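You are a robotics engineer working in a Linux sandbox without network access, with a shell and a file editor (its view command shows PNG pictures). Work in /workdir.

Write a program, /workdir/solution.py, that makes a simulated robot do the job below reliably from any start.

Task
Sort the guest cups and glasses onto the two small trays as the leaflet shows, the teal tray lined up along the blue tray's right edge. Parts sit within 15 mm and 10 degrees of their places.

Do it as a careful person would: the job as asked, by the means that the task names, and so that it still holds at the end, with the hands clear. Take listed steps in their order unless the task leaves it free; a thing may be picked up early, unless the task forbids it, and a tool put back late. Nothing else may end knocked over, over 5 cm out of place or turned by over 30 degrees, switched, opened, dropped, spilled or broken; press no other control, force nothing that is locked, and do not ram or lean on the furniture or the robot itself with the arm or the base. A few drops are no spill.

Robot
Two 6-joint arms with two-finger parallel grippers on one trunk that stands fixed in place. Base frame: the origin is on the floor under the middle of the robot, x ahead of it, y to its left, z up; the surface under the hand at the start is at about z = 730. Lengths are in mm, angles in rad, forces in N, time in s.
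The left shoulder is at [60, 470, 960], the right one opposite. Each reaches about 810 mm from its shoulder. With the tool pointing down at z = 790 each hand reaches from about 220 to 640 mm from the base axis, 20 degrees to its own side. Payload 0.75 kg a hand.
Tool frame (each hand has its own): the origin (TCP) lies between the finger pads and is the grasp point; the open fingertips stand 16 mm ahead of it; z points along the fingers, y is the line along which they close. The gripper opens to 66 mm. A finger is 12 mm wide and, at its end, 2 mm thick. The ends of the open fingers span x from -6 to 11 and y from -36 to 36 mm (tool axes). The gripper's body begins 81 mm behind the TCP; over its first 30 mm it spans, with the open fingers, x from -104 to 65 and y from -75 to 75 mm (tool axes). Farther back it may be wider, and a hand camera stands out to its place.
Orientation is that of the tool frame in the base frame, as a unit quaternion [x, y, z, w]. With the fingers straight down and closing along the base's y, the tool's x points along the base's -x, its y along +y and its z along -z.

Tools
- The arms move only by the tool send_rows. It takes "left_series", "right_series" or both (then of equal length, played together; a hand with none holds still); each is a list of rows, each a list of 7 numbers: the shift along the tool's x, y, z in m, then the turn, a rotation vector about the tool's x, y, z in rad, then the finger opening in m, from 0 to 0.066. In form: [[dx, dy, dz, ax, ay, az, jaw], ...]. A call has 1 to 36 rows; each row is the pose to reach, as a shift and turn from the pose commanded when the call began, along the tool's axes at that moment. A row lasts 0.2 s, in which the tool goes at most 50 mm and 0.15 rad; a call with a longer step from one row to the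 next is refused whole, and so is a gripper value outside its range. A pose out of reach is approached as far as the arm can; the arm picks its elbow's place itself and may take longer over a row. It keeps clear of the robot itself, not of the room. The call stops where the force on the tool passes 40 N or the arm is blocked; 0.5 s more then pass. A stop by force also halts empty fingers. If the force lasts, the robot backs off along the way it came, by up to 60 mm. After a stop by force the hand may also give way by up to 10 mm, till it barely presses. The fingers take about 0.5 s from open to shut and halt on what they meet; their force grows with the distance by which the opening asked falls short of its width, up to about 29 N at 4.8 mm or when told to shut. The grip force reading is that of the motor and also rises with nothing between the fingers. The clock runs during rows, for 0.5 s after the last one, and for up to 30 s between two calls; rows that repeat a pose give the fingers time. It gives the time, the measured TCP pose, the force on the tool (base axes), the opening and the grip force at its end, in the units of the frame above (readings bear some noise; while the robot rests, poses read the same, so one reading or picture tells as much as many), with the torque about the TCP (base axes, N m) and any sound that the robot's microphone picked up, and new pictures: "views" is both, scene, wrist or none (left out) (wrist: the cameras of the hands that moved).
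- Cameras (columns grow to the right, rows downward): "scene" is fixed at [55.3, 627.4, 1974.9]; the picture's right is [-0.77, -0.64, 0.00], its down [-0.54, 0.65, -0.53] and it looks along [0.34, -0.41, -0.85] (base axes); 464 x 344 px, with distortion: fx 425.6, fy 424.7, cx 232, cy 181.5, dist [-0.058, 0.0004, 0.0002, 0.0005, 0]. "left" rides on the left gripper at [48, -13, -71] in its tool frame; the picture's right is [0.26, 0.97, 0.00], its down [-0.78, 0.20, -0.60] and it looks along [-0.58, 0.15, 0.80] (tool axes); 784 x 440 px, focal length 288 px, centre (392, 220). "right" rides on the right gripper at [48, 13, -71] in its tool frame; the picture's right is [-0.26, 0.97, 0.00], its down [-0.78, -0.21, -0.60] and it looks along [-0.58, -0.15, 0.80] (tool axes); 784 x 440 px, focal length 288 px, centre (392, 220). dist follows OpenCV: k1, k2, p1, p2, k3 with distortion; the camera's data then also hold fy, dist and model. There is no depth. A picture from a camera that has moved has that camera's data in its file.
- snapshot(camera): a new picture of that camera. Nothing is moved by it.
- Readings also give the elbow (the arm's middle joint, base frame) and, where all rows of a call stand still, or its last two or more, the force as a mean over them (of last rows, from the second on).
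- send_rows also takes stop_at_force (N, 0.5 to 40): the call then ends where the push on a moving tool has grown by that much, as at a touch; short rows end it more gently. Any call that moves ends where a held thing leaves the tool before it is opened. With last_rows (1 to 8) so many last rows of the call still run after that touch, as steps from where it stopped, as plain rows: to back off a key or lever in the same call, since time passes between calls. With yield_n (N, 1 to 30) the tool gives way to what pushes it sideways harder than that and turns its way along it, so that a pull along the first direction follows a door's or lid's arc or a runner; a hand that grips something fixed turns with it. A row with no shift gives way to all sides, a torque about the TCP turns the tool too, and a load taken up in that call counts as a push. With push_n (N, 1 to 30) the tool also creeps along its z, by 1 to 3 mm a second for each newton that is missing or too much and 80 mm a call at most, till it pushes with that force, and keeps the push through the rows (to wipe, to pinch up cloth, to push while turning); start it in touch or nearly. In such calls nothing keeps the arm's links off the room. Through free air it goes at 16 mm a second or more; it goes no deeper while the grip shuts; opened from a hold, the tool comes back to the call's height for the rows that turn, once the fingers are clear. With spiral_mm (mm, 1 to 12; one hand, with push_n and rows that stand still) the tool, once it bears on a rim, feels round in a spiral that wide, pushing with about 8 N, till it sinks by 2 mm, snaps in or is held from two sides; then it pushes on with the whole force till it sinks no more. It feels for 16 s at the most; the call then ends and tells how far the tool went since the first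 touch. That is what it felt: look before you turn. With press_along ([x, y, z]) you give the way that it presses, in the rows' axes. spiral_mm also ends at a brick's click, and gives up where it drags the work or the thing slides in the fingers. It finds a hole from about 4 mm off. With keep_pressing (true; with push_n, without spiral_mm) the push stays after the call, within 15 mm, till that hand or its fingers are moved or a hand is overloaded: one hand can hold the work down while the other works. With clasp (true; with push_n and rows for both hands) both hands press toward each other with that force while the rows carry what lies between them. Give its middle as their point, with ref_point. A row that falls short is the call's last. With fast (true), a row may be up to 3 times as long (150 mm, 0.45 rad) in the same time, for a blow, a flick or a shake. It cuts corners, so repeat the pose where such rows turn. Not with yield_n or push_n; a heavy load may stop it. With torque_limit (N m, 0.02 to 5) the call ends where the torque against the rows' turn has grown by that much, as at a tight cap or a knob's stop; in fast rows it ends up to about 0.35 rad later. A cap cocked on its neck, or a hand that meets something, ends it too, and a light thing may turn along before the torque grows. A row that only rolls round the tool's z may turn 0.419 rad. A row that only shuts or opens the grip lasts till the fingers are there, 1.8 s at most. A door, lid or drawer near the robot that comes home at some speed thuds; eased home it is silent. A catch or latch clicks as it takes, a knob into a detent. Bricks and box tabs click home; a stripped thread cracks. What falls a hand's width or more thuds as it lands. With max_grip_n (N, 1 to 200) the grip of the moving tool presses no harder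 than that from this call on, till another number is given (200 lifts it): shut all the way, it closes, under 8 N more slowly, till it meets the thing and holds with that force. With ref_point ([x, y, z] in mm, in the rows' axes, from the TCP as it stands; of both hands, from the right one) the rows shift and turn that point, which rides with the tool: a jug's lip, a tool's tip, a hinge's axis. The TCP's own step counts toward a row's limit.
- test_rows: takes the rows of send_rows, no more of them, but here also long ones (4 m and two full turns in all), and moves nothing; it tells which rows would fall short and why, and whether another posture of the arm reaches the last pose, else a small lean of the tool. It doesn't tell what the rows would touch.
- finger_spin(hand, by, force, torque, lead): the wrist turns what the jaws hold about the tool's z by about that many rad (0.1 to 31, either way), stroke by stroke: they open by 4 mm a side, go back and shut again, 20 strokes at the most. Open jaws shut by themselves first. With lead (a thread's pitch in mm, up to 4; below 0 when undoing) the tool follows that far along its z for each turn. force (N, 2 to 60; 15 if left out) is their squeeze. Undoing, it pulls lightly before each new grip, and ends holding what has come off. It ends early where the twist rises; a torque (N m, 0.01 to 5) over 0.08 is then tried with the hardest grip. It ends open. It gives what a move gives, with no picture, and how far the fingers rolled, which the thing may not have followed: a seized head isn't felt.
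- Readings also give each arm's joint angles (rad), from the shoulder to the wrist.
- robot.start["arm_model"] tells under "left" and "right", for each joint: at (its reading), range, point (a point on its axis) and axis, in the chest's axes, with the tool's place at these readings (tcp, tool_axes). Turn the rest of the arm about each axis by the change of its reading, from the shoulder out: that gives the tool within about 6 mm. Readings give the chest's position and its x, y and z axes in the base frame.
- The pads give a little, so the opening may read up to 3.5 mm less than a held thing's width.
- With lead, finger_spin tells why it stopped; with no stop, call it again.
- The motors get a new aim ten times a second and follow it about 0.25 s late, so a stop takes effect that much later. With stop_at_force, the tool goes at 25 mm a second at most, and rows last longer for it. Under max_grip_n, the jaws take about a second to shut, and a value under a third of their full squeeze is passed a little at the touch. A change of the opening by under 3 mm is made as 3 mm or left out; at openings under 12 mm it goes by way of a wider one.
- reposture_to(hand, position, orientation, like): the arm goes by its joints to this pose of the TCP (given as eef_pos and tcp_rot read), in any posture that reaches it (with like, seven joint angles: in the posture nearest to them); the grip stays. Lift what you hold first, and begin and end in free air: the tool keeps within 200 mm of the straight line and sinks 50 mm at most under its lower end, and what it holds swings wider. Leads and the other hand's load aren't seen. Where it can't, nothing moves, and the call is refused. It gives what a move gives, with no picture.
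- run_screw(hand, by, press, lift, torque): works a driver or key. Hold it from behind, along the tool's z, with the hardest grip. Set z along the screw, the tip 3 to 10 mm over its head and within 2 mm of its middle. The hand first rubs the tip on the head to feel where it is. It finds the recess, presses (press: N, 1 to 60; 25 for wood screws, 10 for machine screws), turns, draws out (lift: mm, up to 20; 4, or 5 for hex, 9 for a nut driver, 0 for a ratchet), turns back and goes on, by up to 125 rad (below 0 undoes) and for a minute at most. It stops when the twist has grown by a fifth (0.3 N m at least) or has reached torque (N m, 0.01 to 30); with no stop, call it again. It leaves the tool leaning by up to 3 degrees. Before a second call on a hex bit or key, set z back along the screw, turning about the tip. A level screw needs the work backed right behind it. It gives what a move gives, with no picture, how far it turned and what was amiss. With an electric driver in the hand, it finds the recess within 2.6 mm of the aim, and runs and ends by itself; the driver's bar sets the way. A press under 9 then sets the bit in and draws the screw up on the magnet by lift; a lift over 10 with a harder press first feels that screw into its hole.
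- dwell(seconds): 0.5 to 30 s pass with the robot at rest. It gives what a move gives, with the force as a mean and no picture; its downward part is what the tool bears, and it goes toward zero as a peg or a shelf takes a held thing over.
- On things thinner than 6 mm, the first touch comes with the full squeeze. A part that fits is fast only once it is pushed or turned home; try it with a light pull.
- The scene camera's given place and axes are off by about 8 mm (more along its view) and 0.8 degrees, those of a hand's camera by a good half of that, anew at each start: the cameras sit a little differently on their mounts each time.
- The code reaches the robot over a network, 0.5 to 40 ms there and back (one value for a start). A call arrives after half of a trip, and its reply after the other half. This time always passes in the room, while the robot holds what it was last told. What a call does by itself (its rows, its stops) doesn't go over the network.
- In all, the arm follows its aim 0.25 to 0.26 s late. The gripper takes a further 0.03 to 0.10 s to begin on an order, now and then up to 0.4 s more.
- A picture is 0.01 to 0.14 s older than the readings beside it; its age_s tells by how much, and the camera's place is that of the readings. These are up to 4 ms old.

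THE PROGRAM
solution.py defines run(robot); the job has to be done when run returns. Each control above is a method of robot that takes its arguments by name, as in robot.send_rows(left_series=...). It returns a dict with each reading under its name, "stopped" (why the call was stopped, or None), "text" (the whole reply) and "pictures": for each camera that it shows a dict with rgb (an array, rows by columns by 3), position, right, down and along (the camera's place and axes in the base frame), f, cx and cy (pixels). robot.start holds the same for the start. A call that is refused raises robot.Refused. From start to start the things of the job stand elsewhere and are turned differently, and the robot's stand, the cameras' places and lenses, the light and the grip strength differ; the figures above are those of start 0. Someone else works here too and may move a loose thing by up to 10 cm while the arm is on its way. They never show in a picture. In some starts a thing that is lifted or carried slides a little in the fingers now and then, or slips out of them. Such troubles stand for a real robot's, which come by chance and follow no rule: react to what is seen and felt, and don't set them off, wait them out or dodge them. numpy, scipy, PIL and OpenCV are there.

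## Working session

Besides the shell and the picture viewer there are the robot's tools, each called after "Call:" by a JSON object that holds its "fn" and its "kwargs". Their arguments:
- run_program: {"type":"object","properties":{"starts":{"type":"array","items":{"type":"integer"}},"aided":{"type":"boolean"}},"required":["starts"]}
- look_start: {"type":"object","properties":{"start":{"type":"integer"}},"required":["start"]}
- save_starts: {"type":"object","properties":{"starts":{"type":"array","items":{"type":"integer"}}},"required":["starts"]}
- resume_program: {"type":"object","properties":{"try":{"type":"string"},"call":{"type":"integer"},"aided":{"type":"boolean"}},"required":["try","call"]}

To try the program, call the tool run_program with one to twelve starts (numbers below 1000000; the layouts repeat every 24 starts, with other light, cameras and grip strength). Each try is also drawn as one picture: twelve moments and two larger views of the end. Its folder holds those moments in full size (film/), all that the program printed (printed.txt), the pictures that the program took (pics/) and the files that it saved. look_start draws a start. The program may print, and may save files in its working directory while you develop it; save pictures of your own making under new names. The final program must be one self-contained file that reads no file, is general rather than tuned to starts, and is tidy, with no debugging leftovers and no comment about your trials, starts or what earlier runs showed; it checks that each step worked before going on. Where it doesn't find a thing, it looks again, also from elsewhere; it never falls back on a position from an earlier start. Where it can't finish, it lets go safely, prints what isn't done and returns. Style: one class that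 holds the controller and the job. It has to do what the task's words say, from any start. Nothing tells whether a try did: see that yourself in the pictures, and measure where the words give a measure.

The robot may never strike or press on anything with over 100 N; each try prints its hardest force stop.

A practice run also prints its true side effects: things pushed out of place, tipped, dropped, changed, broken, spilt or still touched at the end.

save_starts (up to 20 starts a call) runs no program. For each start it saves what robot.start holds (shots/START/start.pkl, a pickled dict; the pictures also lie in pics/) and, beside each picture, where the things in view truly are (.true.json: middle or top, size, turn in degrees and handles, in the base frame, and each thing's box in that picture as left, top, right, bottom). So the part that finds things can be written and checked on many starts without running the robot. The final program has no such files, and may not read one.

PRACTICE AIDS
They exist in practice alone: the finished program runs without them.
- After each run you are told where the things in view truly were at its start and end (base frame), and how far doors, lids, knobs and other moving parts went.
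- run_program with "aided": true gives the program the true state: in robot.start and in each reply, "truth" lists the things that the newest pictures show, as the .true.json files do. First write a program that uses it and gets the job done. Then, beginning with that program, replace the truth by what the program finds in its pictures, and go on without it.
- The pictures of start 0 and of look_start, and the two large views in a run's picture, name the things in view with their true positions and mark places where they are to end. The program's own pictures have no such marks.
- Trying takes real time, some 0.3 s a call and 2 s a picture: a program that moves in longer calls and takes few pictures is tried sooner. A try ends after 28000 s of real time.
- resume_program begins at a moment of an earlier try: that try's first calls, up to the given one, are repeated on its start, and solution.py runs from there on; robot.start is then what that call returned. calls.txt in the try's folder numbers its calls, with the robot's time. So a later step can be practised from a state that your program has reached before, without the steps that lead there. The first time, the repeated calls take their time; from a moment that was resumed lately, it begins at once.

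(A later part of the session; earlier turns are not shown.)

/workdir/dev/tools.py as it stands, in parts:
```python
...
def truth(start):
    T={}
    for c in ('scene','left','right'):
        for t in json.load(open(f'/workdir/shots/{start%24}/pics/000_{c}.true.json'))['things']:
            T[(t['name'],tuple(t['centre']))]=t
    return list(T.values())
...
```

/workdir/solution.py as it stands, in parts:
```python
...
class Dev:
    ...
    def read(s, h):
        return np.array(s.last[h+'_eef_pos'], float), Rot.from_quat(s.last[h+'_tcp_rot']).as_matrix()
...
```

View /workdir/v/a.png

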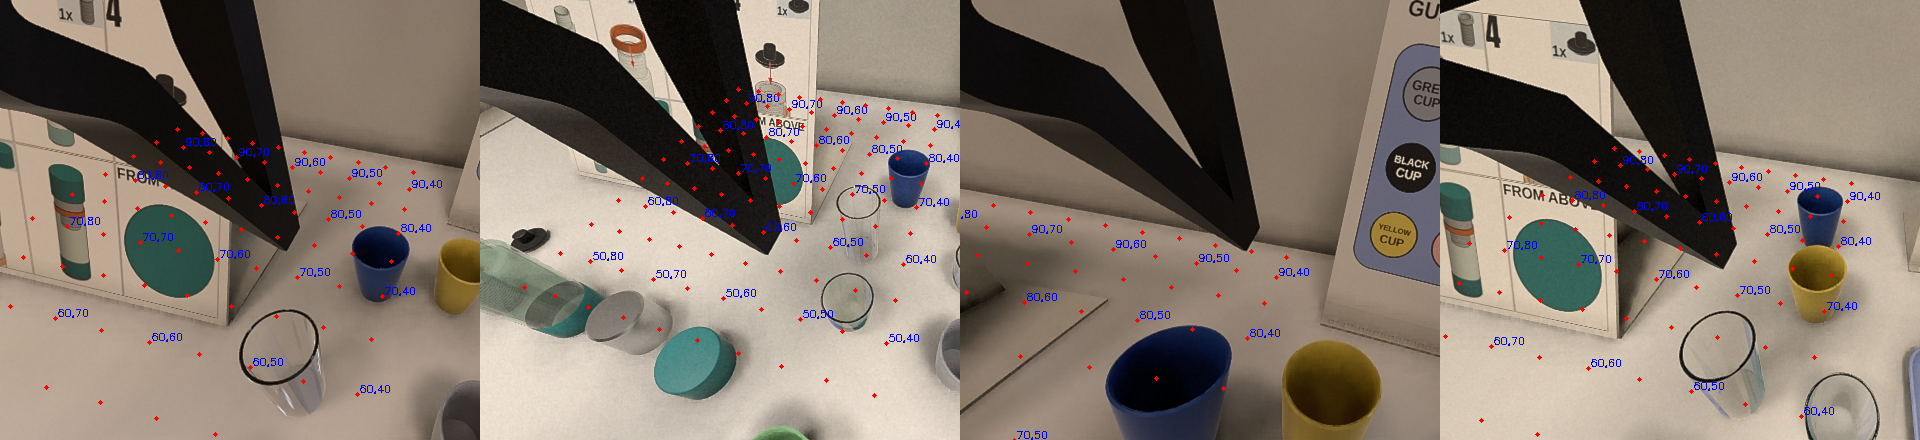

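```bash
cd /workdir
mkdir -p src; cat > src/a_head.py <<'EOF'
"""Sort the guest cups and glasses onto the two trays as the leaflet shows.

The hands first survey the table, which also calibrates the arms against their own
pictures. The teal tray is then lined up with the blue one, and the vessels are moved one
by one in an order that leaves the fingers room. Units are mm, rad and N, in the base frame.
"""
import math
from types import SimpleNamespace as Record

import cv2
import numpy as np
from scipy.ndimage import gaussian_filter1d
from scipy.optimize import linear_sum_assignment

# The things of the job.
TABLE_Z = 730.0
TRAY_SIZE, TRAY_CORNER, TRAY_LIP, TRAY_FLOOR = (255.0, 235.0), 22.0, 17.0, 3.0
SHAPES = {
    "cup": Record(radius=28.0, foot=20.5, height=72.0, grip=17.0),
    "tall": Record(radius=23.5, foot=21.0, height=100.0, grip=20.0),
    "dimpled": Record(radius=26.5, foot=19.0, height=56.0, grip=14.0),
}
BOARD_LEAN, BOARD_SIZE = math.radians(10), (320.0, 420.0)
DRAWING_SIZE, DRAWING_HEIGHT, DRAWING_PITCH = (209.0, 192.0), 165.0, 196.0

# The leaflet: tray, kind and colour, and the place ahead and left of the tray's middle.
PLAN = [
    ("blue", "cup", "grey", 80, 74), ("blue", "cup", "green", 80, 0),
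    ("blue", "cup", "black", 0, 74), ("blue", "cup", "blue", 0, 0),
    ("blue", "cup", "yellow", -80, 74), ("blue", "cup", "pink", -80, 0),
    ("blue", "tall", "clear", 80, -74), ("blue", "tall", "clear", 0, -74),
    ("blue", "tall", "clear", -80, -74),
    ("teal", "dimpled", "blue", 83, 0), ("teal", "dimpled", "blue", -83, 0),
    ("teal", "dimpled", "pink", 42, 74), ("teal", "dimpled", "pink", -42, -74),
    ("teal", "dimpled", "green", 42, -74), ("teal", "dimpled", "green", -42, 74),
    ("teal", "dimpled", "orange", 0, 0),
]
TRAY_PITCH = 241.0

# Colours as log(R/G), log(B/G) and log(G), each relative to the table's white.
TRAY_HUES = {"blue": (-0.08, 0.24), "teal": (-0.41, 0.10)}
COLOURS = {
    "cup": {"grey": (0.0, 0.1, -0.6), "green": (-0.3, -0.3, -0.5), "black": (0.0, 0.1, -2.2),
            "blue": (-0.6, 0.7, -1.3), "yellow": (0.15, -1.0, -0.4), "pink": (0.35, 0.0, -0.7)},
    "tall": {"clear": (0.0, 0.0, 0.0)},
    "dimpled": {"blue": (-0.03, 0.02, 0.0), "pink": (0.04, 0.02, 0.0),
                "green": (-0.04, -0.05, 0.0), "orange": (0.04, -0.12, 0.0)},
}

# The hand, in tool axes. A finger's y counts outward from half the opening.
OPEN = 66.0
FINGER = [  # sections: z, least and most x, least and most y
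    (16.5, -2.3, 8.1, 0.0, 2.8), (-22.0, -16.0, 15.5, 3.5, 19.0), (-35.0, -21.0, 22.0, 5.0, 24.0),
    (-45.0, -25.0, 31.0, 6.0, 27.0), (-56.0, -27.0, 29.0, 7.0, 27.0), (-72.0, -18.0, 22.0, 5.0, 27.0),
]
FINGER_EDGES = [  # the straight edges that the hand's camera sees against the room
    ((-2.33, 0.15, 15.0), (-20.72, 5.29, -35.0), 14),
    ((8.14, 2.76, 15.0), (15.54, 18.91, -22.0), 14),
    ((-1.0, 0.0, 16.32), (6.0, 0.09, 16.51), 4),
]
HAND_BOXES = [  # opposite corners: rail, wrist, top bracket, camera
    ((-33, -75, -102), (30, 75, -72)), ((-32, -32, -200), (28, 32, -102)),
    ((-104, -24, -136), (-33, 24, -88)), ((28, -28, -100), (65, 28, -62)),
]

# The arms.
JOINTS = [0, 1, 3, 4, 5, 6]
HAND_LENGTH, WRIST_REACH = 200.0, 592.0
ERROR_SPREAD = np.array([0.015, 0.01, 0.015, 0.045, 0.035, 0.035,  # joint zeros
                         5.0, 3.0, 2.0, 0.01, 0.01,  # the shoulder's shift and tilt
                         0.003, 0.003])  # the camera's tilt
JOINT_SAG = np.array([0.0, 0.0045, -0.001, 0.0, 0.0045, 0.0])
JOINT_FRICTION = np.array([0.003, 0.010, 0.009, 0.0, 0.004, 0.0])

# Where the left hand looks from: x, y, z, azimuth and tilt (degrees). The right one mirrors it.
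SURVEY = [(310, 190, 1000, -45, 0), (310, 130, 910, -20, 10), (290, 370, 1000, -5, 0),
          (460, 400, 1000, 0, 0), (590, 390, 960, -5, 12), (470, 220, 930, 10, 15),
          (540, 150, 920, -33, 30), (430, 170, 1020, -10, 0)]
AREA = (200.0, 860.0, -580.0, 580.0)  # the part of the table that is searched: x from, to, y from, to


def rotation(vector):
    return cv2.Rodrigues(np.asarray(vector, float))[0]


def rotation_vector(matrix):
    return cv2.Rodrigues(np.ascontiguousarray(matrix[:3, :3]))[0].ravel()


def frame(position=(0, 0, 0), turn=(0, 0, 0)):
    """The 4x4 pose with this origin and rotation vector."""
    pose = np.eye(4)
    pose[:3, :3], pose[:3, 3] = rotation(turn), position
    return pose


def nudged(pose, shift, turn=(0, 0, 0)):
    """The pose shifted, and turned about its own origin, in base axes."""
    pose = pose.copy()
    pose[:3, :3] = rotation(turn) @ pose[:3, :3]
    pose[:3, 3] += shift
    return pose


def tool_pose(position, azimuth, tilt):
    """Fingers tilted from straight down toward the azimuth, closing along a level line."""
    return frame(position, (0, 0, azimuth)) @ frame(turn=(0, math.pi - tilt, 0))


def apply(pose, points):
    return np.asarray(points, float) @ pose[:3, :3].T + pose[:3, 3]


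def ring(radius, z, count):
    angles = np.arange(count) * 2 * math.pi / count
    return np.column_stack([radius * np.cos(angles), radius * np.sin(angles), np.full(count, z)])


def rounded_box(size, corner, z):
    """Points along a rounded rectangle, anticlockwise."""
    points = []
    inner = np.array(size) / 2 - corner
    signs = [(1, 1), (-1, 1), (-1, -1), (1, -1), (1, 1)]
    for k in range(4):
        angles = np.linspace(k, k + 1, 5) * math.pi / 2
        arc = corner * np.column_stack([np.cos(angles), np.sin(angles)])
        points += [inner * signs[k] + arc,
                   np.linspace(inner * signs[k], inner * signs[k + 1], 18)[1:-1] + arc[-1]]
    points = np.vstack(points)
    return np.column_stack([points, np.full(len(points), z)])


def sample(image, pixels, mode=cv2.INTER_LINEAR):
    """The image's values at a 2-d array of pixel positions; zero outside it."""
    return cv2.remap(image, np.clip(pixels, -9, 9999).astype(np.float32), None, mode)


def unknowns(value, spread, **fields):
    """A record whose state is estimated from pictures, starting at a guess."""
    value = np.array(value, float)
    return Record(state=value, guess=value.copy(), spread=np.array(spread, float), **fields)


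class GuestSetSorter:
    """The controller of the two arms and their cameras, and the job."""

    def __init__(self, robot):
        self.robot = robot
        self.reply = robot.start
        self.arms = [self._new_arm("left", 1), self._new_arm("right", -1)]
        self.trays = {}
        self.vessels = []
        self.board = None

    # ---------------------------------------------------------------- the arms' geometry

    def _new_arm(self, name, side):
        model = self.robot.start["arm_model"][name]
        chest = np.array(self.robot.start["chest position"])
        home = frame(chest + model["tcp"])
        home[:3, :3] = rotation(rotation_vector(np.transpose(model["tool_axes"])))
        axes = np.array(model["axis"])[JOINTS]
        arm = unknowns(np.zeros(len(ERROR_SPREAD)), ERROR_SPREAD, name=name, side=side, home=home,
                       axes=axes / np.linalg.norm(axes, axis=1, keepdims=True),
                       points=chest + np.array(model["point"])[JOINTS],
                       zero=np.array(model["at"])[JOINTS], jaw=OPEN, held=None,
                       offset=np.zeros(3), white=None)
        arm.shoulder = arm.points[1]
        arm.command = self._reading(arm).pose
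        picture = self.robot.start["pictures"][name]
        camera = frame(picture["position"])
        axes = np.column_stack([picture["right"], picture["down"], picture["along"]])
        camera[:3, :3] = rotation(rotation_vector(axes))
        arm.mount = np.linalg.inv(arm.command) @ camera
        return arm

    def _reading(self, arm):
        x, y, z, w = self.reply[arm.name + "_tcp_rot"]
        sine = math.hypot(x, y, z)
        turn = np.array([x, y, z]) * 2 * math.atan2(sine, w) / max(sine, 1e-9)
        return Record(pose=frame(self.reply[arm.name + "_eef_pos"], turn),
                      joints=np.array(self.reply[arm.name + "_joint angles"])[JOINTS],
                      width=self.reply[arm.name + "_gripper_width"])

    @staticmethod
    def _chain(arm, joints):
        """The tool's pose by the arm's model, with a point and the axis of each joint."""
        pose, points, axes = np.eye(4), [], []
        for point, axis, angle in zip(arm.points, arm.axes, joints - arm.zero):
            points.append(apply(pose, point))
            axes.append(pose[:3, :3] @ axis)
            step = frame(turn=axis * angle)
            step[:3, 3] = point - step[:3, :3] @ point
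            pose = pose @ step
        return pose @ arm.home, np.array(points), np.array(axes)

    @staticmethod
    def _stand(arm, errors):
        """How the whole arm stands off its drawn place."""
        return frame(arm.shoulder + errors[6:9], (*errors[9:11], 0)) @ frame(-arm.shoulder)

    def _true_pose(self, arm, reading, errors):
        """Where the tool is for a reading, given the arm's errors."""
        bent = self._chain(arm, reading.joints + errors[:6])[0]
        straight = self._chain(arm, reading.joints)[0]
        return self._stand(arm, errors) @ bent @ np.linalg.inv(straight) @ reading.pose

    def _tool(self, arm):
        return nudged(self._true_pose(arm, self._reading(arm), arm.state), arm.offset)

    def _joints_for(self, arm, pose, joints):
        """The joint readings, near the given ones, at which the tool truly has this pose."""
        goal = np.linalg.inv(self._stand(arm, arm.state)) @ nudged(pose, -arm.offset)
        joints = joints + arm.state[:6]
        for _ in range(12):
            now, points, axes = self._chain(arm, joints)
            miss = np.r_[goal[:3, 3] - now[:3, 3], 200 * rotation_vector(goal @ np.linalg.inv(now))]
            if np.abs(miss).max() < 0.05:
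                break
            slope = np.vstack([np.cross(axes, now[:3, 3] - points).T, 200 * axes.T])
            step = np.linalg.solve(slope.T @ slope + 20 * np.eye(6), slope.T @ miss)
            joints = joints + step / max(1.0, np.abs(step).max() / 0.3)
        return joints - arm.state[:6]

EOF
cat > src/b_see.py <<'EOF'
    # ---------------------------------------------------------------- pictures

    def _new_view(self, arm, picture):
        """A hand's picture; its state is what the camera lies off the calibrated arm."""
        rgb = picture["rgb"].astype(np.float32)
        log = np.log(cv2.GaussianBlur(rgb, (0, 0), 1.0) + 6)
        colour = np.dstack([log[..., 0] - log[..., 1], log[..., 2] - log[..., 1], log[..., 1]])
        view = unknowns(np.zeros(6), [1.2] * 3 + [0.004] * 3, arm=arm, rgb=rgb, colour=colour,
                        focal=picture["f"], centre=np.array([picture["cx"], picture["cy"]]),
                        reading=self._reading(arm), held=arm.held)
        if arm.white is not None:
            self._prepare(view)
        return view

    def _prepare(self, view):
        """Take out the camera's colour cast, and mark what the hand itself hides."""
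        view.colour[..., :2] -= view.arm.white
        view.pose = self._camera(view, view.arm.state)
        parts = [np.vstack(pair) for sections in self._finger_sections(view.reading.width)
                 for pair in zip(sections, sections[1:])]
        if view.held is not None:
            shape = view.held.shape
            body = np.vstack([ring(shape.foot + 3, -3, 16), ring(shape.radius + 3, shape.height + 3, 16)])
            parts.append(apply(view.held.in_hand, body))
        hidden = np.zeros(view.rgb.shape[:2], np.uint8)
        for part in parts:
            pixels = self._project(view, part, view.arm.mount)[0]
            cv2.fillConvexPoly(hidden, cv2.convexHull(pixels.round().astype(np.int32)), 1)
        hidden[[0, -1]] = hidden[:, [0, -1]] = 1
        view.open = 1 - cv2.dilate(hidden, np.ones((9, 9), np.uint8)).astype(np.float32)

    @staticmethod
    def _finger_sections(opening):
        return [[np.array([(x, side * (opening / 2 + y), z) for x in xs for y in ys])
                 for z, xs, ys in ((s[0], s[1:3], s[3:5]) for s in FINGER)] for side in (-1, 1)]

    def _camera(self, view, errors):
        tool = self._true_pose(view.arm, view.reading, errors)
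        pose = tool @ frame(turn=(*errors[11:13], 0)) @ view.arm.mount
        return nudged(pose, view.state[:3], view.state[3:])

    @staticmethod
    def _project(view, points, pose=None):
        """Pixels and depths of points."""
        pose = view.pose if pose is None else pose
        local = (points - pose[:3, 3]) @ pose[:3, :3]
        depth = np.maximum(local[..., 2], 3.0)
        return view.focal * local[..., :2] / depth[..., None] + view.centre, depth

    def _normals(self, view, points, tangents, inward, pose=None):
        """Pixels of outline points, their outward normals in the picture, and their depths."""
        pixels, depth = self._project(view, points, pose)
        along = self._project(view, points + 0.01 * tangents, pose)[0] - pixels
        normals = along[:, ::-1] * [1, -1] / (np.linalg.norm(along, axis=1, keepdims=True) + 1e-9)
        inside = self._project(view, points + 0.01 * inward, pose)[0] - pixels
        normals[(normals * inside).sum(1) > 0] *= -1
        return pixels, normals, depth

    @staticmethod
    def _profiles(image, pixels, normals, reach):
        """Cuts across an outline, in half steps of the normals, with a margin for filters."""
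        steps = np.arange(-reach - 4, reach + 4.1, 0.5)
        line = pixels[:, None] + normals[:, None] * steps[:, None]
        aside = (normals[:, ::-1] * [1, -1])[:, None]
        return sum(sample(image, line + k * aside, cv2.INTER_CUBIC) for k in (-1, 0, 1)) / 3

    @staticmethod
    def _peaks(response, reach, least):
        """Offset of the strongest response along each cut, and whether it is a real peak."""
        response = response[:, 8:-8]
        steps = np.arange(-reach, reach + 0.1, 0.5)
        best = np.argmax(response * (1 - 0.4 * (steps / reach) ** 2), axis=1).clip(1, len(steps) - 2)
        a, b, c = (response[np.arange(len(best)), best + k] for k in (-1, 0, 1))
        offsets = steps[best] + np.clip(0.25 * (a - c) / np.minimum(a - 2 * b + c, -1e-6), -0.5, 0.5)
        return offsets, (b > least) & (b >= a) & (b >= c)

    def _slopes(self, view, points, normals, pose):
        """How fast each point's pixel moves along its normal as the point moves in space."""
        pixels, depth = self._project(view, points, pose)
        rows = np.column_stack([normals * view.focal, -(normals * (pixels - view.centre)).sum(1)])
        return pixels, rows / depth[:, None] @ pose[:3, :3].T

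    def _calibrate_camera(self, arm, views):
        """Find the camera's place on the hand from the fingers' edges, and the table's white."""
        view = views[0]
        backdrop = np.percentile([v.rgb.max(2) for v in views], 80, axis=0).astype(np.float32)
        points, tangents = [], []
        for side in ((1, -1, 1), (1, 1, 1)):
            for start, end, count in FINGER_EDGES:
                line = np.linspace(start, end, count + 2)[1:-1] + (0, view.reading.width / 2, 0)
                points.append(line * side)
                tangents.append(np.tile(np.subtract(end, start) * side, (count, 1)))
        points, tangents = np.vstack(points), np.vstack(tangents)
        inward = np.sign(points[:, 1:2]) * (0, view.reading.width / 2 + 5, 0) + (3, 0, -5) - points
        state, prior = np.zeros(6), np.diag((0.3 / np.array([4.0] * 3 + [0.006] * 3)) ** 2)
        for reach in (40, 25, 10, 5, 3):
            pose = nudged(arm.mount, state[:3], state[3:])
            pixels, normals, _ = self._normals(view, points, tangents, inward, pose)
            cuts = np.maximum(self._profiles(backdrop, pixels, normals, reach), 40)
            offsets, good = self._peaks(gaussian_filter1d(cuts, 2, axis=1, order=1), reach, 6)
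            good &= pixels[:, 1] < backdrop.shape[0] - 10
            seen = pixels + normals * offsets[:, None]
            for _ in range(4):
                pose = nudged(arm.mount, state[:3], state[3:])
                pixels, slopes = self._slopes(view, points, normals, pose)
                miss = ((pixels - seen) * normals).sum(1)
                rows = -np.hstack([slopes, np.cross(points - pose[:3, 3], slopes)])
                weighted = rows.T * good / (1 + (4 * miss / reach) ** 2)
                state -= np.linalg.solve(weighted @ rows + prior, weighted @ miss + prior @ state)
        if (good & (np.abs(miss) < 1)).sum() < 0.5 * len(points):
            raise RuntimeError(f"the {arm.name} camera does not show the fingers clearly")
        arm.mount = nudged(arm.mount, state[:3], state[3:])
        colours = np.vstack([v.colour[:150:4, ::4].reshape(-1, 3) for v in views])
        light = colours[(colours[:, 2] > np.median(colours[:, 2])) & (colours[:, 2] < math.log(225))]
        arm.white = np.median(light[:, :2], axis=0)
        for view in views:
            self._prepare(view)

    # ---------------------------------------------------------------- fitting outlines

    @staticmethod
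    def _pose_of(thing):
        return frame((*thing.state[:2], thing.z), (0, 0, thing.state[2]))

    @staticmethod
    def _likeness(colour, hue):
        return np.exp(-((colour[..., :2] - hue) ** 2).sum(-1) / (2 * 0.1 ** 2))

    def _outline(self, thing, eye):
        """Points of a thing's outline in its own frame, their tangents and inward directions."""
        def loop(points):
            return points, np.roll(points, -1, 0) - np.roll(points, 1, 0), points.mean(0) - points

        if thing.kind == "tray":
            return loop(rounded_box(TRAY_SIZE, TRAY_CORNER, TRAY_LIP))
        if thing.kind == "board":
            flat = rounded_box(DRAWING_SIZE, 25.0, 0.0)
            loops = [loop(apply(self._drawing(side), flat)) for side in (1, -1)]
            return tuple(np.vstack(part) for part in zip(*loops))
        shape = thing.shape
        if thing.kind != "cup":
            return loop(ring(shape.radius - 1, shape.height, 40))
        eye = apply(np.linalg.inv(self._pose_of(thing)), eye)
        rim = loop(ring(shape.radius, shape.height - 0.5, 48))
        taper = (shape.radius - shape.foot) / shape.height
        facing = (shape.foot + taper * eye[2]) / max(math.hypot(*eye[:2]), 1e-6)
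        bearing = math.atan2(eye[1], eye[0])
        far = np.cos(np.arctan2(rim[0][:, 1], rim[0][:, 0]) - bearing) < facing
        parts = [tuple(part[far] for part in rim)]
        for side in (-1, 1) if facing < 0.9 else ():
            angle = bearing + side * math.acos(facing)
            radial = np.array([math.cos(angle), math.sin(angle), 0])
            heights = np.linspace(0.2, 0.92, 8)[:, None] * shape.height
            parts.append((radial * (shape.foot + taper * heights) + heights * (0, 0, 1),
                          np.tile(radial * taper + (0, 0, 1), (8, 1)), np.tile(-radial, (8, 1))))
        return tuple(np.vstack(part) for part in zip(*parts))

    @staticmethod
    def _drawing(side):
        """The frame, on the leaflet's board, of the blue (1) or teal (-1) tray's drawing."""
        return (frame(turn=(0, BOARD_LEAN - math.pi / 2, 0))
                @ frame((DRAWING_HEIGHT, side * DRAWING_PITCH / 2, 0)))

    def _unhidden(self, view, points, but=None, kinds=("cup",)):
        """Which points the camera sees past the hand and past vessels of these kinds."""
        pixels, depth = self._project(view, points)
        seen = (depth > 25) & (sample(view.open, pixels[None])[0] > 0.99)
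        eye = view.pose[:3, 3]
        rays = points - eye
        for other in self.vessels:
            if other is but or other is view.held or other.kind not in kinds:
                continue
            top = other.z + other.shape.height
            first = np.clip((top - eye[2]) / np.minimum(rays[:, 2], -1e-6), 0, 1)
            nearest = rays[:, :2] @ (other.state[:2] - eye[:2]) / ((rays[:, :2] ** 2).sum(1) + 1e-9)
            passing = eye + rays * np.clip(nearest, first, 1)[:, None]
            gap = np.linalg.norm(passing[:, :2] - other.state[:2], axis=1)
            seen &= (gap > other.shape.radius + 1) | (passing[:, 2] > top + 1)
        return seen

    def _edges(self, view, thing, reach):
        """Search a picture across a thing's expected outline; None if little of it is in view."""
        local, tangents, inward = self._outline(thing, view.pose[:3, 3])
        pose = self._pose_of(thing)
        points = apply(pose, local)
        seen = self._unhidden(view, points, thing)
        if seen.sum() < 8:
            return None
        pixels, normals, depth = self._normals(view, points[seen], tangents[seen] @ pose[:3, :3].T,
                                               inward[seen] @ pose[:3, :3].T)
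        scale = np.maximum(1.0, 0.5 * view.focal / depth)[:, None]
        cuts = np.log(np.maximum(self._profiles(view.rgb, pixels, normals * scale, reach), 0) + 20)
        if thing.kind in ("tall", "dimpled"):
            response = 19 * gaussian_filter1d(cuts.mean(2), 2.5, axis=1, order=2)
        else:
            red, green, blue = np.moveaxis(5 * gaussian_filter1d(cuts, 2, axis=1, order=1), 2, 0)
            response = np.sqrt(0.15 * green ** 2 + 4 * (red - green) ** 2 + 4 * (blue - green) ** 2)
        if thing.kind in ("tray", "board"):
            colours = self._profiles(view.colour, pixels, normals * scale, reach)
            like = self._likeness(colours, thing.hues[seen, None])
            response *= np.clip(2.5 * (np.roll(like, 6, 1) - np.roll(like, -6, 1)), 0, 1)
        response *= self._profiles(view.open, pixels, normals * scale, reach) > 0.5
        offsets, good = self._peaks(response, reach, 0.08)
        return Record(view=view, thing=thing, local=local[seen][good], normals=(normals / scale)[good],
                      pixels=(pixels + normals * scale * offsets[:, None])[good],
                      count=int(seen.sum()), share=seen.mean(), hits=int((good & (np.abs(offsets) < 1.2)).sum()))

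    def _adjust(self, views, things, reaches, arms=()):
        """Fit the things' places, the views' poses and these arms' errors to the edges seen."""
        blocks = [*views, *things, *arms]
        ends = np.cumsum([len(block.state) for block in blocks])
        slots = {id(block): np.arange(end - len(block.state), end) for block, end in zip(blocks, ends)}
        guess = np.concatenate([block.guess for block in blocks])
        firmness = np.concatenate([block.spread for block in blocks]) ** -2.0
        for reach in reaches:
            found = [self._edges(view, thing, reach) for view in views for thing in things]
            links = {id(view): self._error_effects(view) for view in views if id(view.arm) in slots}
            for _ in range(3):
                state = np.concatenate([block.state for block in blocks])
                matrix, vector = np.diag(firmness), firmness * (state - guess)
                for edges in filter(None, found):
                    view, pose = edges.view, self._pose_of(edges.thing)
                    points = apply(pose, edges.local)
                    pixels, slopes = self._slopes(view, points, edges.normals, view.pose)
                    miss = ((pixels - edges.pixels) * edges.normals).sum(1)
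                    by_view = -np.hstack([slopes, np.cross(points - view.pose[:3, 3], slopes)])
                    rows = [by_view, slopes[:, :2], np.cross(points - pose[:3, 3], slopes)[:, 2:]]
                    columns = [slots[id(view)], slots[id(edges.thing)]]
                    if id(view) in links:
                        rows.append(by_view @ links[id(view)])
                        columns.append(slots[id(view.arm)])
                    rows, columns = np.hstack(rows), np.concatenate(columns)
                    weighted = rows.T / (1 + (4 * miss / reach) ** 2) / max(1.0, reach / 4) ** 2
                    matrix[np.ix_(columns, columns)] += weighted @ rows
                    vector[columns] += weighted @ miss
                state -= np.linalg.solve(matrix, vector)
                for block in blocks:
                    block.state = state[slots[id(block)]]
                for view in views:
                    view.pose = self._camera(view, view.arm.state)
        spread = np.sqrt(np.diag(np.linalg.inv(matrix)))
        return [spread[slots[id(thing)]] for thing in things]

    def _error_effects(self, view):
        """How each of its arm's errors shifts and turns a view's camera."""
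        columns = []
        for step in np.diag(ERROR_SPREAD / 10):
            pose = self._camera(view, view.arm.state + step)
            turn = rotation_vector(pose @ np.linalg.inv(view.pose))
            columns.append(np.r_[pose[:3, 3] - view.pose[:3, 3], turn] / step.sum())
        return np.transpose(columns)

    def _support(self, views, thing):
        """The share of a thing's outline that shows where it is expected, and the points tried."""
        found = [edges for edges in (self._edges(view, thing, 3) for view in views) if edges]
        count = sum(edges.count for edges in found)
        return sum(edges.hits for edges in found) / max(count, 1), count

    # ---------------------------------------------------------------- finding things

    @staticmethod
    def _grid(step, z):
        x, y = np.meshgrid(np.arange(AREA[0], AREA[1], step), np.arange(AREA[2], AREA[3], step), indexing="ij")
        return np.dstack([x, y, np.full_like(x, z)])

    def _hue_map(self, views, points, hue):
        """How much these points have a hue, as a mean over the views that show them."""
        total, count = 0.0, 1e-3
        for view in views:
            pixels, depth = self._project(view, points)
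            seen = sample(view.open, pixels) * (depth > 25)
            total = total + seen * self._likeness(sample(view.colour, pixels), hue)
            count = count + seen
        return total / count

    def _find_tray(self, views, name):
        step = 5.0
        grid = self._grid(step, TABLE_Z + TRAY_LIP)
        like = self._hue_map(views, grid, TRAY_HUES[name]).astype(np.float32)
        offsets = np.dstack(np.mgrid[-44:45, -44:45]) * step
        best = (-np.inf,)
        for yaw in np.radians(np.arange(-42, 43, 3)):
            outside = (np.abs(offsets @ rotation((0, 0, yaw))[:2, :2]) - np.divide(TRAY_SIZE, 2)).max(2)
            kernel = np.where(outside < 0, 1.0, -1.0 * (outside < 30))
            score = cv2.filter2D(like, -1, kernel / (outside < 0).sum(), borderType=cv2.BORDER_CONSTANT)
            peak = np.unravel_index(score.argmax(), score.shape)
            best = max(best, (score[peak], *grid[peak][:2], yaw))
        hues = np.tile(TRAY_HUES[name], (len(rounded_box(TRAY_SIZE, TRAY_CORNER, 0)), 1))
        return unknowns(best[1:], (30, 30, 0.1), kind="tray", name=name, z=TABLE_Z, hues=hues)

    def _find_board(self, views):
        """The leaflet's board, by the two trays drawn on it."""
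        x, y, yaw = (a.ravel() for a in np.meshgrid(np.arange(660, 920, 15), np.arange(-240, 300, 15),
                                                    np.radians([-12, -6, 0, 6, 12])))
        score = 0.0
        for side, name in ((1, "blue"), (-1, "teal")):
            for margin, sign in ((-24, 1), (24, -1)):
                spots = apply(self._drawing(side), rounded_box(np.add(DRAWING_SIZE, margin), 25, 0)[::5])
                cos, sin = np.cos(yaw)[:, None], np.sin(yaw)[:, None]
                points = np.dstack([x[:, None] + cos * spots[:, 0] - sin * spots[:, 1],
                                    y[:, None] + sin * spots[:, 0] + cos * spots[:, 1],
                                    TABLE_Z + spots[:, 2] + 0 * cos])
                score = score + sign * self._hue_map(views, points, TRAY_HUES[name]).mean(1)
        best = np.argmax(score)
        hues = np.repeat([TRAY_HUES["blue"], TRAY_HUES["teal"]], len(rounded_box(DRAWING_SIZE, 25, 0)), 0)
        return unknowns((x[best], y[best], yaw[best]), (30, 30, 0.1), kind="board", z=TABLE_Z, hues=hues)

    def _rim_map(self, views, kind):
        """For each spot of the table, how well the views show such a vessel's rim above it."""
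        step, shape = 2.0, SHAPES[kind]
        grid = self._grid(step, TABLE_Z + shape.height + 1)
        total, weight = 0.0, 0.15
        for view in views:
            pixels, depth = self._project(view, grid)
            shade = view.rgb.min(2) if kind == "cup" else view.rgb.mean(2)
            plane = sample(np.log(cv2.GaussianBlur(shade, (0, 0), 0.7) + 20), pixels)
            seen = sample(view.open, pixels) * (depth > 25).astype(np.float32)
            hits, tries = np.zeros_like(plane), np.zeros_like(plane)

            def moved(image, offset):
                return cv2.warpAffine(image, np.float32([[1, 0, -offset[1] / step], [0, 1, -offset[0] / step]]),
                                      image.shape[::-1])

            for direction in ring(1.0, 0.0, 24)[:12, :2]:
                before, beyond = moved(plane, -3.5 * direction), moved(plane, 3.5 * direction)
                for side in (1, -1):
                    rise = side * (beyond - before) / 2 if kind == "cup" else np.minimum(before, beyond) - plane
                    offset = side * direction * (shape.radius - 1)
                    hits += moved(np.clip(rise / 0.1, 0, 1) * seen, offset)
                    tries += moved(seen, offset)
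            distance = np.linalg.norm(grid - view.pose[:3, 3], axis=2)
            sharpness = view.focal / depth * (view.pose[2, 3] - grid[..., 2]) / distance
            worth = np.clip(sharpness / 0.7, 0, 1) ** 2 * (tries / 24) ** 2
            total = total + worth * cv2.dilate(hits / np.maximum(tries, 8), np.ones((2, 2), np.uint8), anchor=(0, 0))
            weight = weight + worth
        return grid[..., :2] + step / 2, total / weight

    def _floor_at(self, spot):
        """The height of what a vessel stands on there."""
        for tray in self.trays.values():
            local = apply(np.linalg.inv(self._pose_of(tray)), (*spot[:2], 0))
            if (np.abs(local[:2]) < np.divide(TRAY_SIZE, 2)).all():
                return TABLE_Z + TRAY_FLOOR
        return TABLE_Z

    def _colour_of(self, views, vessel):
        """A vessel's colour against the table's; for a glass, the tint seen through both walls."""
        shape, pose, samples = vessel.shape, self._pose_of(vessel), []
        cup = vessel.kind == "cup"
        inner = np.vstack([ring(shape.foot * 0.6, shape.height * h, 8) for h in (0.2, 0.35, 0.5, 0.65)])
        outer = np.vstack([ring(shape.radius + r, 0, 24) for r in (15, 30)])
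        for view in views:
            found = []
            for points, but in ((apply(pose, inner), vessel), (apply(pose, outer), None)):
                eye = view.pose[:3, 3]
                ground = eye + (points - eye) * ((TABLE_Z - eye[2]) / np.minimum(points[:, 2:] - eye[2], -1))
                seen = self._unhidden(view, points if cup and but else ground, but, tuple(SHAPES))
                colours = sample(view.colour, self._project(view, points)[0][None])[0][seen]
                if not (cup and but):
                    colours = colours[(np.abs(colours[:, :2]).max(1) < 0.2) & (colours[:, 2] < math.log(245))]
                found.append(np.median(colours, axis=0) if len(colours) >= 8 else None)
            if found[0] is not None and found[1] is not None:
                samples.append(found[0] - found[1])
        return np.median(samples, axis=0) if samples else None

    def _candidates(self, views, kind):
        """The spots where a vessel of this kind seems to stand, fitted and rated."""
        spots, score = self._rim_map(views, kind)
        found = []
        for _ in range(sum(row[1] == kind for row in PLAN) + 4):
            peak = np.unravel_index(score.argmax(), score.shape)
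            if score[peak] < 0.2:
                break
            found.append(unknowns((*spots[peak], 0), (4, 4, 1e-3), kind=kind, shape=SHAPES[kind], colour=None,
                                  z=self._floor_at(spots[peak]), score=score[peak]))
            score[np.linalg.norm(spots - spots[peak], axis=2) < 35] = 0
        return found

EOF
cat > dev/t1.py <<'EOF'
import sys,time; sys.path.insert(0,'/workdir/dev')
from tools import truth,pickle,grid
exec(open('/workdir/src/a_head.py').read()+open('/workdir/src/b_see.py').read())
np.set_printoptions(suppress=True,linewidth=200)
KN={'guest cup':'cup','tall guest glass':'tall','dimpled guest glass':'dimpled'}
def load(run):
    L=pickle.load(open(f'/workdir/runs/{run}/log.pkl','rb')); s=GuestSetSorter(Record(start=L[0])); views=[]
    for arm in s.arms:
        vs=[]
        for i in (1,9,3,4,5,8,7,2): s.reply=L[i]; vs.append(s._new_view(arm,L[i]['pictures'][arm.name]))
        s._calibrate_camera(arm,vs); views+=vs
    s.trays={n:s._find_tray(views,n) for n in TRAY_HUES}
    s._adjust(views,list(s.trays.values()),(45,30,16,8,4,3),s.arms)
    return s,views
if __name__=='__main__':
  for st in map(int,sys.argv[1:]):
    t0=time.time(); s,views=load(f'006_start{st}'); T=truth(st)
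    print(st,[(t.state*[1,1,57.3]).round(1).tolist() for t in s.trays.values()],[(t['centre'][:2],t['yaw']+90) for t in T if 'tray' in t['name']],[np.round(s._support(views,t),2).tolist() for t in s.trays.values()],'%.1fs'%(time.time()-t0))
    b=s._find_board(views); g=b.state.copy(); s._adjust(views,[b]+list(s.trays.values()),(20,10,5,3)); print('  board',(g*[1,1,57.3]).round(),(b.state*[1,1,57.3]).round(1),np.round(s._support(views,b),2),'%.1fs'%(time.time()-t0))
    for kind in SHAPES:
        C=s._candidates(views,kind); o=[]
        for c in C:
            d=min(np.hypot(*(c.state[:2]-t['centre'][:2])) for t in T if KN.get(t['name'])==kind)
            o.append('%.2f%s'%(c.score,'*' if d<12 else '(%d,%d)'%tuple(c.state[:2])))
        print('  ',kind,' '.join(o))
    print('  %.1fs'%(time.time()-t0))
EOF
export OMP_NUM_THREADS=1; python3 dev/t1.py 25 26 28 32 34 36 42 47
```

```text
25 [[559.8, 133.6, 5.1], [485.6, -162.0, -8.5]] [([557.0, 135.0], 5.0), ([482.0, -161.0], -9.0)] [[0.81, 517.0], [0.82, 432.0]] 1.7s
  board [825. 135.  -6.] [836.4 129.9  -4.9] [  0.46 872.  ] 2.3s
   cup 0.95* 0.93* 0.93* 0.92* 0.90* 0.78* 0.66(431,549) 0.61(361,421) 0.57(639,565) 0.54(673,-363)
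   tall 0.71* 0.70* 0.60* 0.42(355,-351) 0.28(367,15) 0.25(843,287) 0.25(425,523)
   dimpled 0.75* 0.71(369,283) 0.67* 0.62* 0.57(513,-439) 0.54* 0.26(641,469) 0.25(431,557) 0.23* 0.20(619,-475)
  6.0s
26 [[519.2, 134.4, 6.6], [448.0, -165.4, 1.6]] [([519.0, 134.0], 7.0), ([447.0, -166.0], 2.0)] [[0.81, 494.0], [0.8, 416.0]] 1.7s
  board [720. -45.   0.] [727.3 -49.5   1.1] [  0.54 767.  ] 2.4s
   cup 0.95* 0.92* 0.89* 0.86* 0.84* 0.83* 0.62(429,549) 0.59(637,565) 0.52(773,105) 0.52(723,357)
   tall 0.72* 0.62* 0.60* 0.31(731,111) 0.26(731,51) 0.24(419,-321) 0.24(417,301)
   dimpled 0.72* 0.65(421,327) 0.64* 0.62* 0.59* 0.58(509,-437) 0.36* 0.27(641,459) 0.24(525,-343) 0.23(631,-445) 0.20(425,549)
  6.2s
28 [[513.5, 188.1, -4.0], [472.8, -118.2, -3.8]] [([512.0, 189.0], -4.0), ([471.0, -117.0], -4.0)] [[0.81, 486.0], [0.84, 400.0]] 1.5s
  board [825.  90.  -6.] [829.6  94.2  -5.7] [  0.6 887. ] 2.1s
   cup 0.95* 0.93* 0.91* 0.91* 0.89* 0.83* 0.80(299,-313) 0.71(309,325) 0.64(425,573) 0.59(339,417)
   tall 0.79* 0.74* 0.65* 0.48(295,-321) 0.37(301,329) 0.28(335,35) 0.27(423,557)
   dimpled 0.77* 0.69(313,323) 0.62* 0.62* 0.62(517,-409) 0.43* 0.36* 0.26(627,483) 0.26(531,-329) 0.25(635,-393)
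  5.3s
32 [[509.9, 123.3, -6.8], [515.7, -154.0, 1.7]] [([514.0, 125.0], -7.0), ([519.0, -153.0], 2.0)] [[0.84, 455.0], [0.81, 416.0]] 1.4s
  board [780. -15. -12.] [790.2  -8.9 -14.3] [  0.55 782.  ] 2.0s
   cup 0.94* 0.93* 0.87* 0.87* 0.84* 0.80* 0.60(695,-359) 0.57(419,531) 0.57(631,563) 0.57(693,-443)
   tall 0.67* 0.57* 0.56* 0.34(351,-339) 0.23(409,297) 0.21(551,293) 0.21(819,85)
   dimpled 0.79(413,319) 0.74* 0.66* 0.61* 0.61* 0.54(511,-443) 0.52* 0.25(629,427) 0.23(543,-377) 0.23(623,-449)
  5.2s
34 [[496.4, 139.9, -4.7], [518.0, -149.5, -1.9]] [([503.0, 138.0], -5.0), ([523.0, -152.0], -2.0)] [[0.83, 489.0], [0.81, 508.0]] 1.5s
  board [750. -75.  12.] [754.9 -80.6   9.7] [  0.48 785.  ] 2.2s
   cup 0.96* 0.95* 0.94* 0.91* 0.90* 0.90* 0.62(689,-379) 0.61(631,569) 0.55(415,545) 0.52(709,403)
   tall 0.73* 0.50* 0.41* 0.35(291,-295) 0.30(663,-381) 0.28(729,-371) 0.27(497,-437)
   dimpled 0.79* 0.75* 0.75(355,323) 0.48(687,213) 0.47(507,-443) 0.44* 0.35* 0.24(613,409) 0.23(521,-329) 0.20(625,-451)
  5.4s
36 [[492.7, 129.6, -6.6], [622.8, -159.4, -0.8]] [([492.0, 128.0], -7.0), ([621.0, -162.0], -1.0)] [[0.83, 451.0], [0.82, 537.0]] 1.4s
  board [825. 135.  -6.] [824.1 130.4  -9.1] [  0.46 793.  ] 2.0s
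   cup 0.94* 0.93* 0.91* 0.88* 0.87* 0.87* 0.59(423,543) 0.58(637,571) 0.57(707,-437) 0.56(721,-341)
   tall 0.73* 0.70* 0.64* 0.38(281,-265) 0.25(843,287) 0.25(671,-429) 0.24(419,525)
   dimpled 0.80(377,333) 0.76* 0.70* 0.70* 0.66(511,-437) 0.64* 0.52* 0.27(619,461) 0.25(623,-461) 0.23(527,-331) 0.23(423,549)
  5.6s
42 [[560.0, 192.9, 4.5], [573.4, -101.9, 7.6]] [([557.0, 189.0], 4.0), ([568.0, -106.0], 7.0)] [[0.86, 555.0], [0.84, 526.0]] 1.5s
  board [810. 105.   6.] [806.  102.5   3.7] [  0.46 942.  ] 2.2s
   cup 0.93* 0.91* 0.89* 0.87* 0.82* 0.76* 0.74(315,-293) 0.66(427,573) 0.63(345,411) 0.61(721,-383)
   tall 0.77* 0.70* 0.63* 0.43(309,-301) 0.33(337,323) 0.26(807,263) 0.26(425,561)
   dimpled 0.76(427,-287) 0.73* 0.72(353,315) 0.68* 0.67* 0.66* 0.58* 0.28(637,473) 0.25(617,-389) 0.20(655,577)
  5.4s
47 [[500.4, 140.3, -0.3], [609.6, -155.0, -4.7]] [([497.0, 141.0], 0.0), ([606.0, -154.0], -5.0)] [[0.83, 491.0], [0.83, 609.0]] 1.4s
  board [780.  60.  -6.] [791.7  52.9   0.5] [  0.48 830.  ] 2.0s
   cup 0.95* 0.94* 0.94* 0.90* 0.87* 0.84* 0.64(429,549) 0.62(641,565) 0.53(721,-331) 0.52(355,313)
   tall 0.71* 0.70* 0.59* 0.31(345,315) 0.26(425,523) 0.24(797,213) 0.23(615,517)
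   dimpled 0.76* 0.74(365,309) 0.68(509,-439) 0.67* 0.59* 0.56* 0.52* 0.25(391,-285) 0.23(627,453) 0.23(427,547) 0.22(627,-443)
  5.1s
```

```bash
cd /workdir; ls; ls src dev runs; wc -l src/* dev/*
```

```text
dev
pics
runs
shots
solution.py
src
start0
v
dev:
base.py
e1.py
e2.py
e3.py
f1.py
fit0.py
g1.py
k2.py
k3.py
kin0.py
l1.py
l2.py
l3.py
t1.py
tools.py

runs:
002_start1
004_start0
005_start0
006_start25
006_start26
006_start28
006_start32
006_start34
006_start36
006_start42
006_start47

src:
a_head.py
b_see.py
  224 src/a_head.py
  378 src/b_see.py
   47 dev/base.py
   16 dev/e1.py
   14 dev/e2.py
    8 dev/e3.py
   59 dev/f1.py
  103 dev/fit0.py
   23 dev/g1.py
   16 dev/k2.py
   65 dev/k3.py
   45 dev/kin0.py
   27 dev/l1.py
   13 dev/l2.py
   32 dev/l3.py
   26 dev/t1.py
   48 dev/tools.py
 1144 total
```

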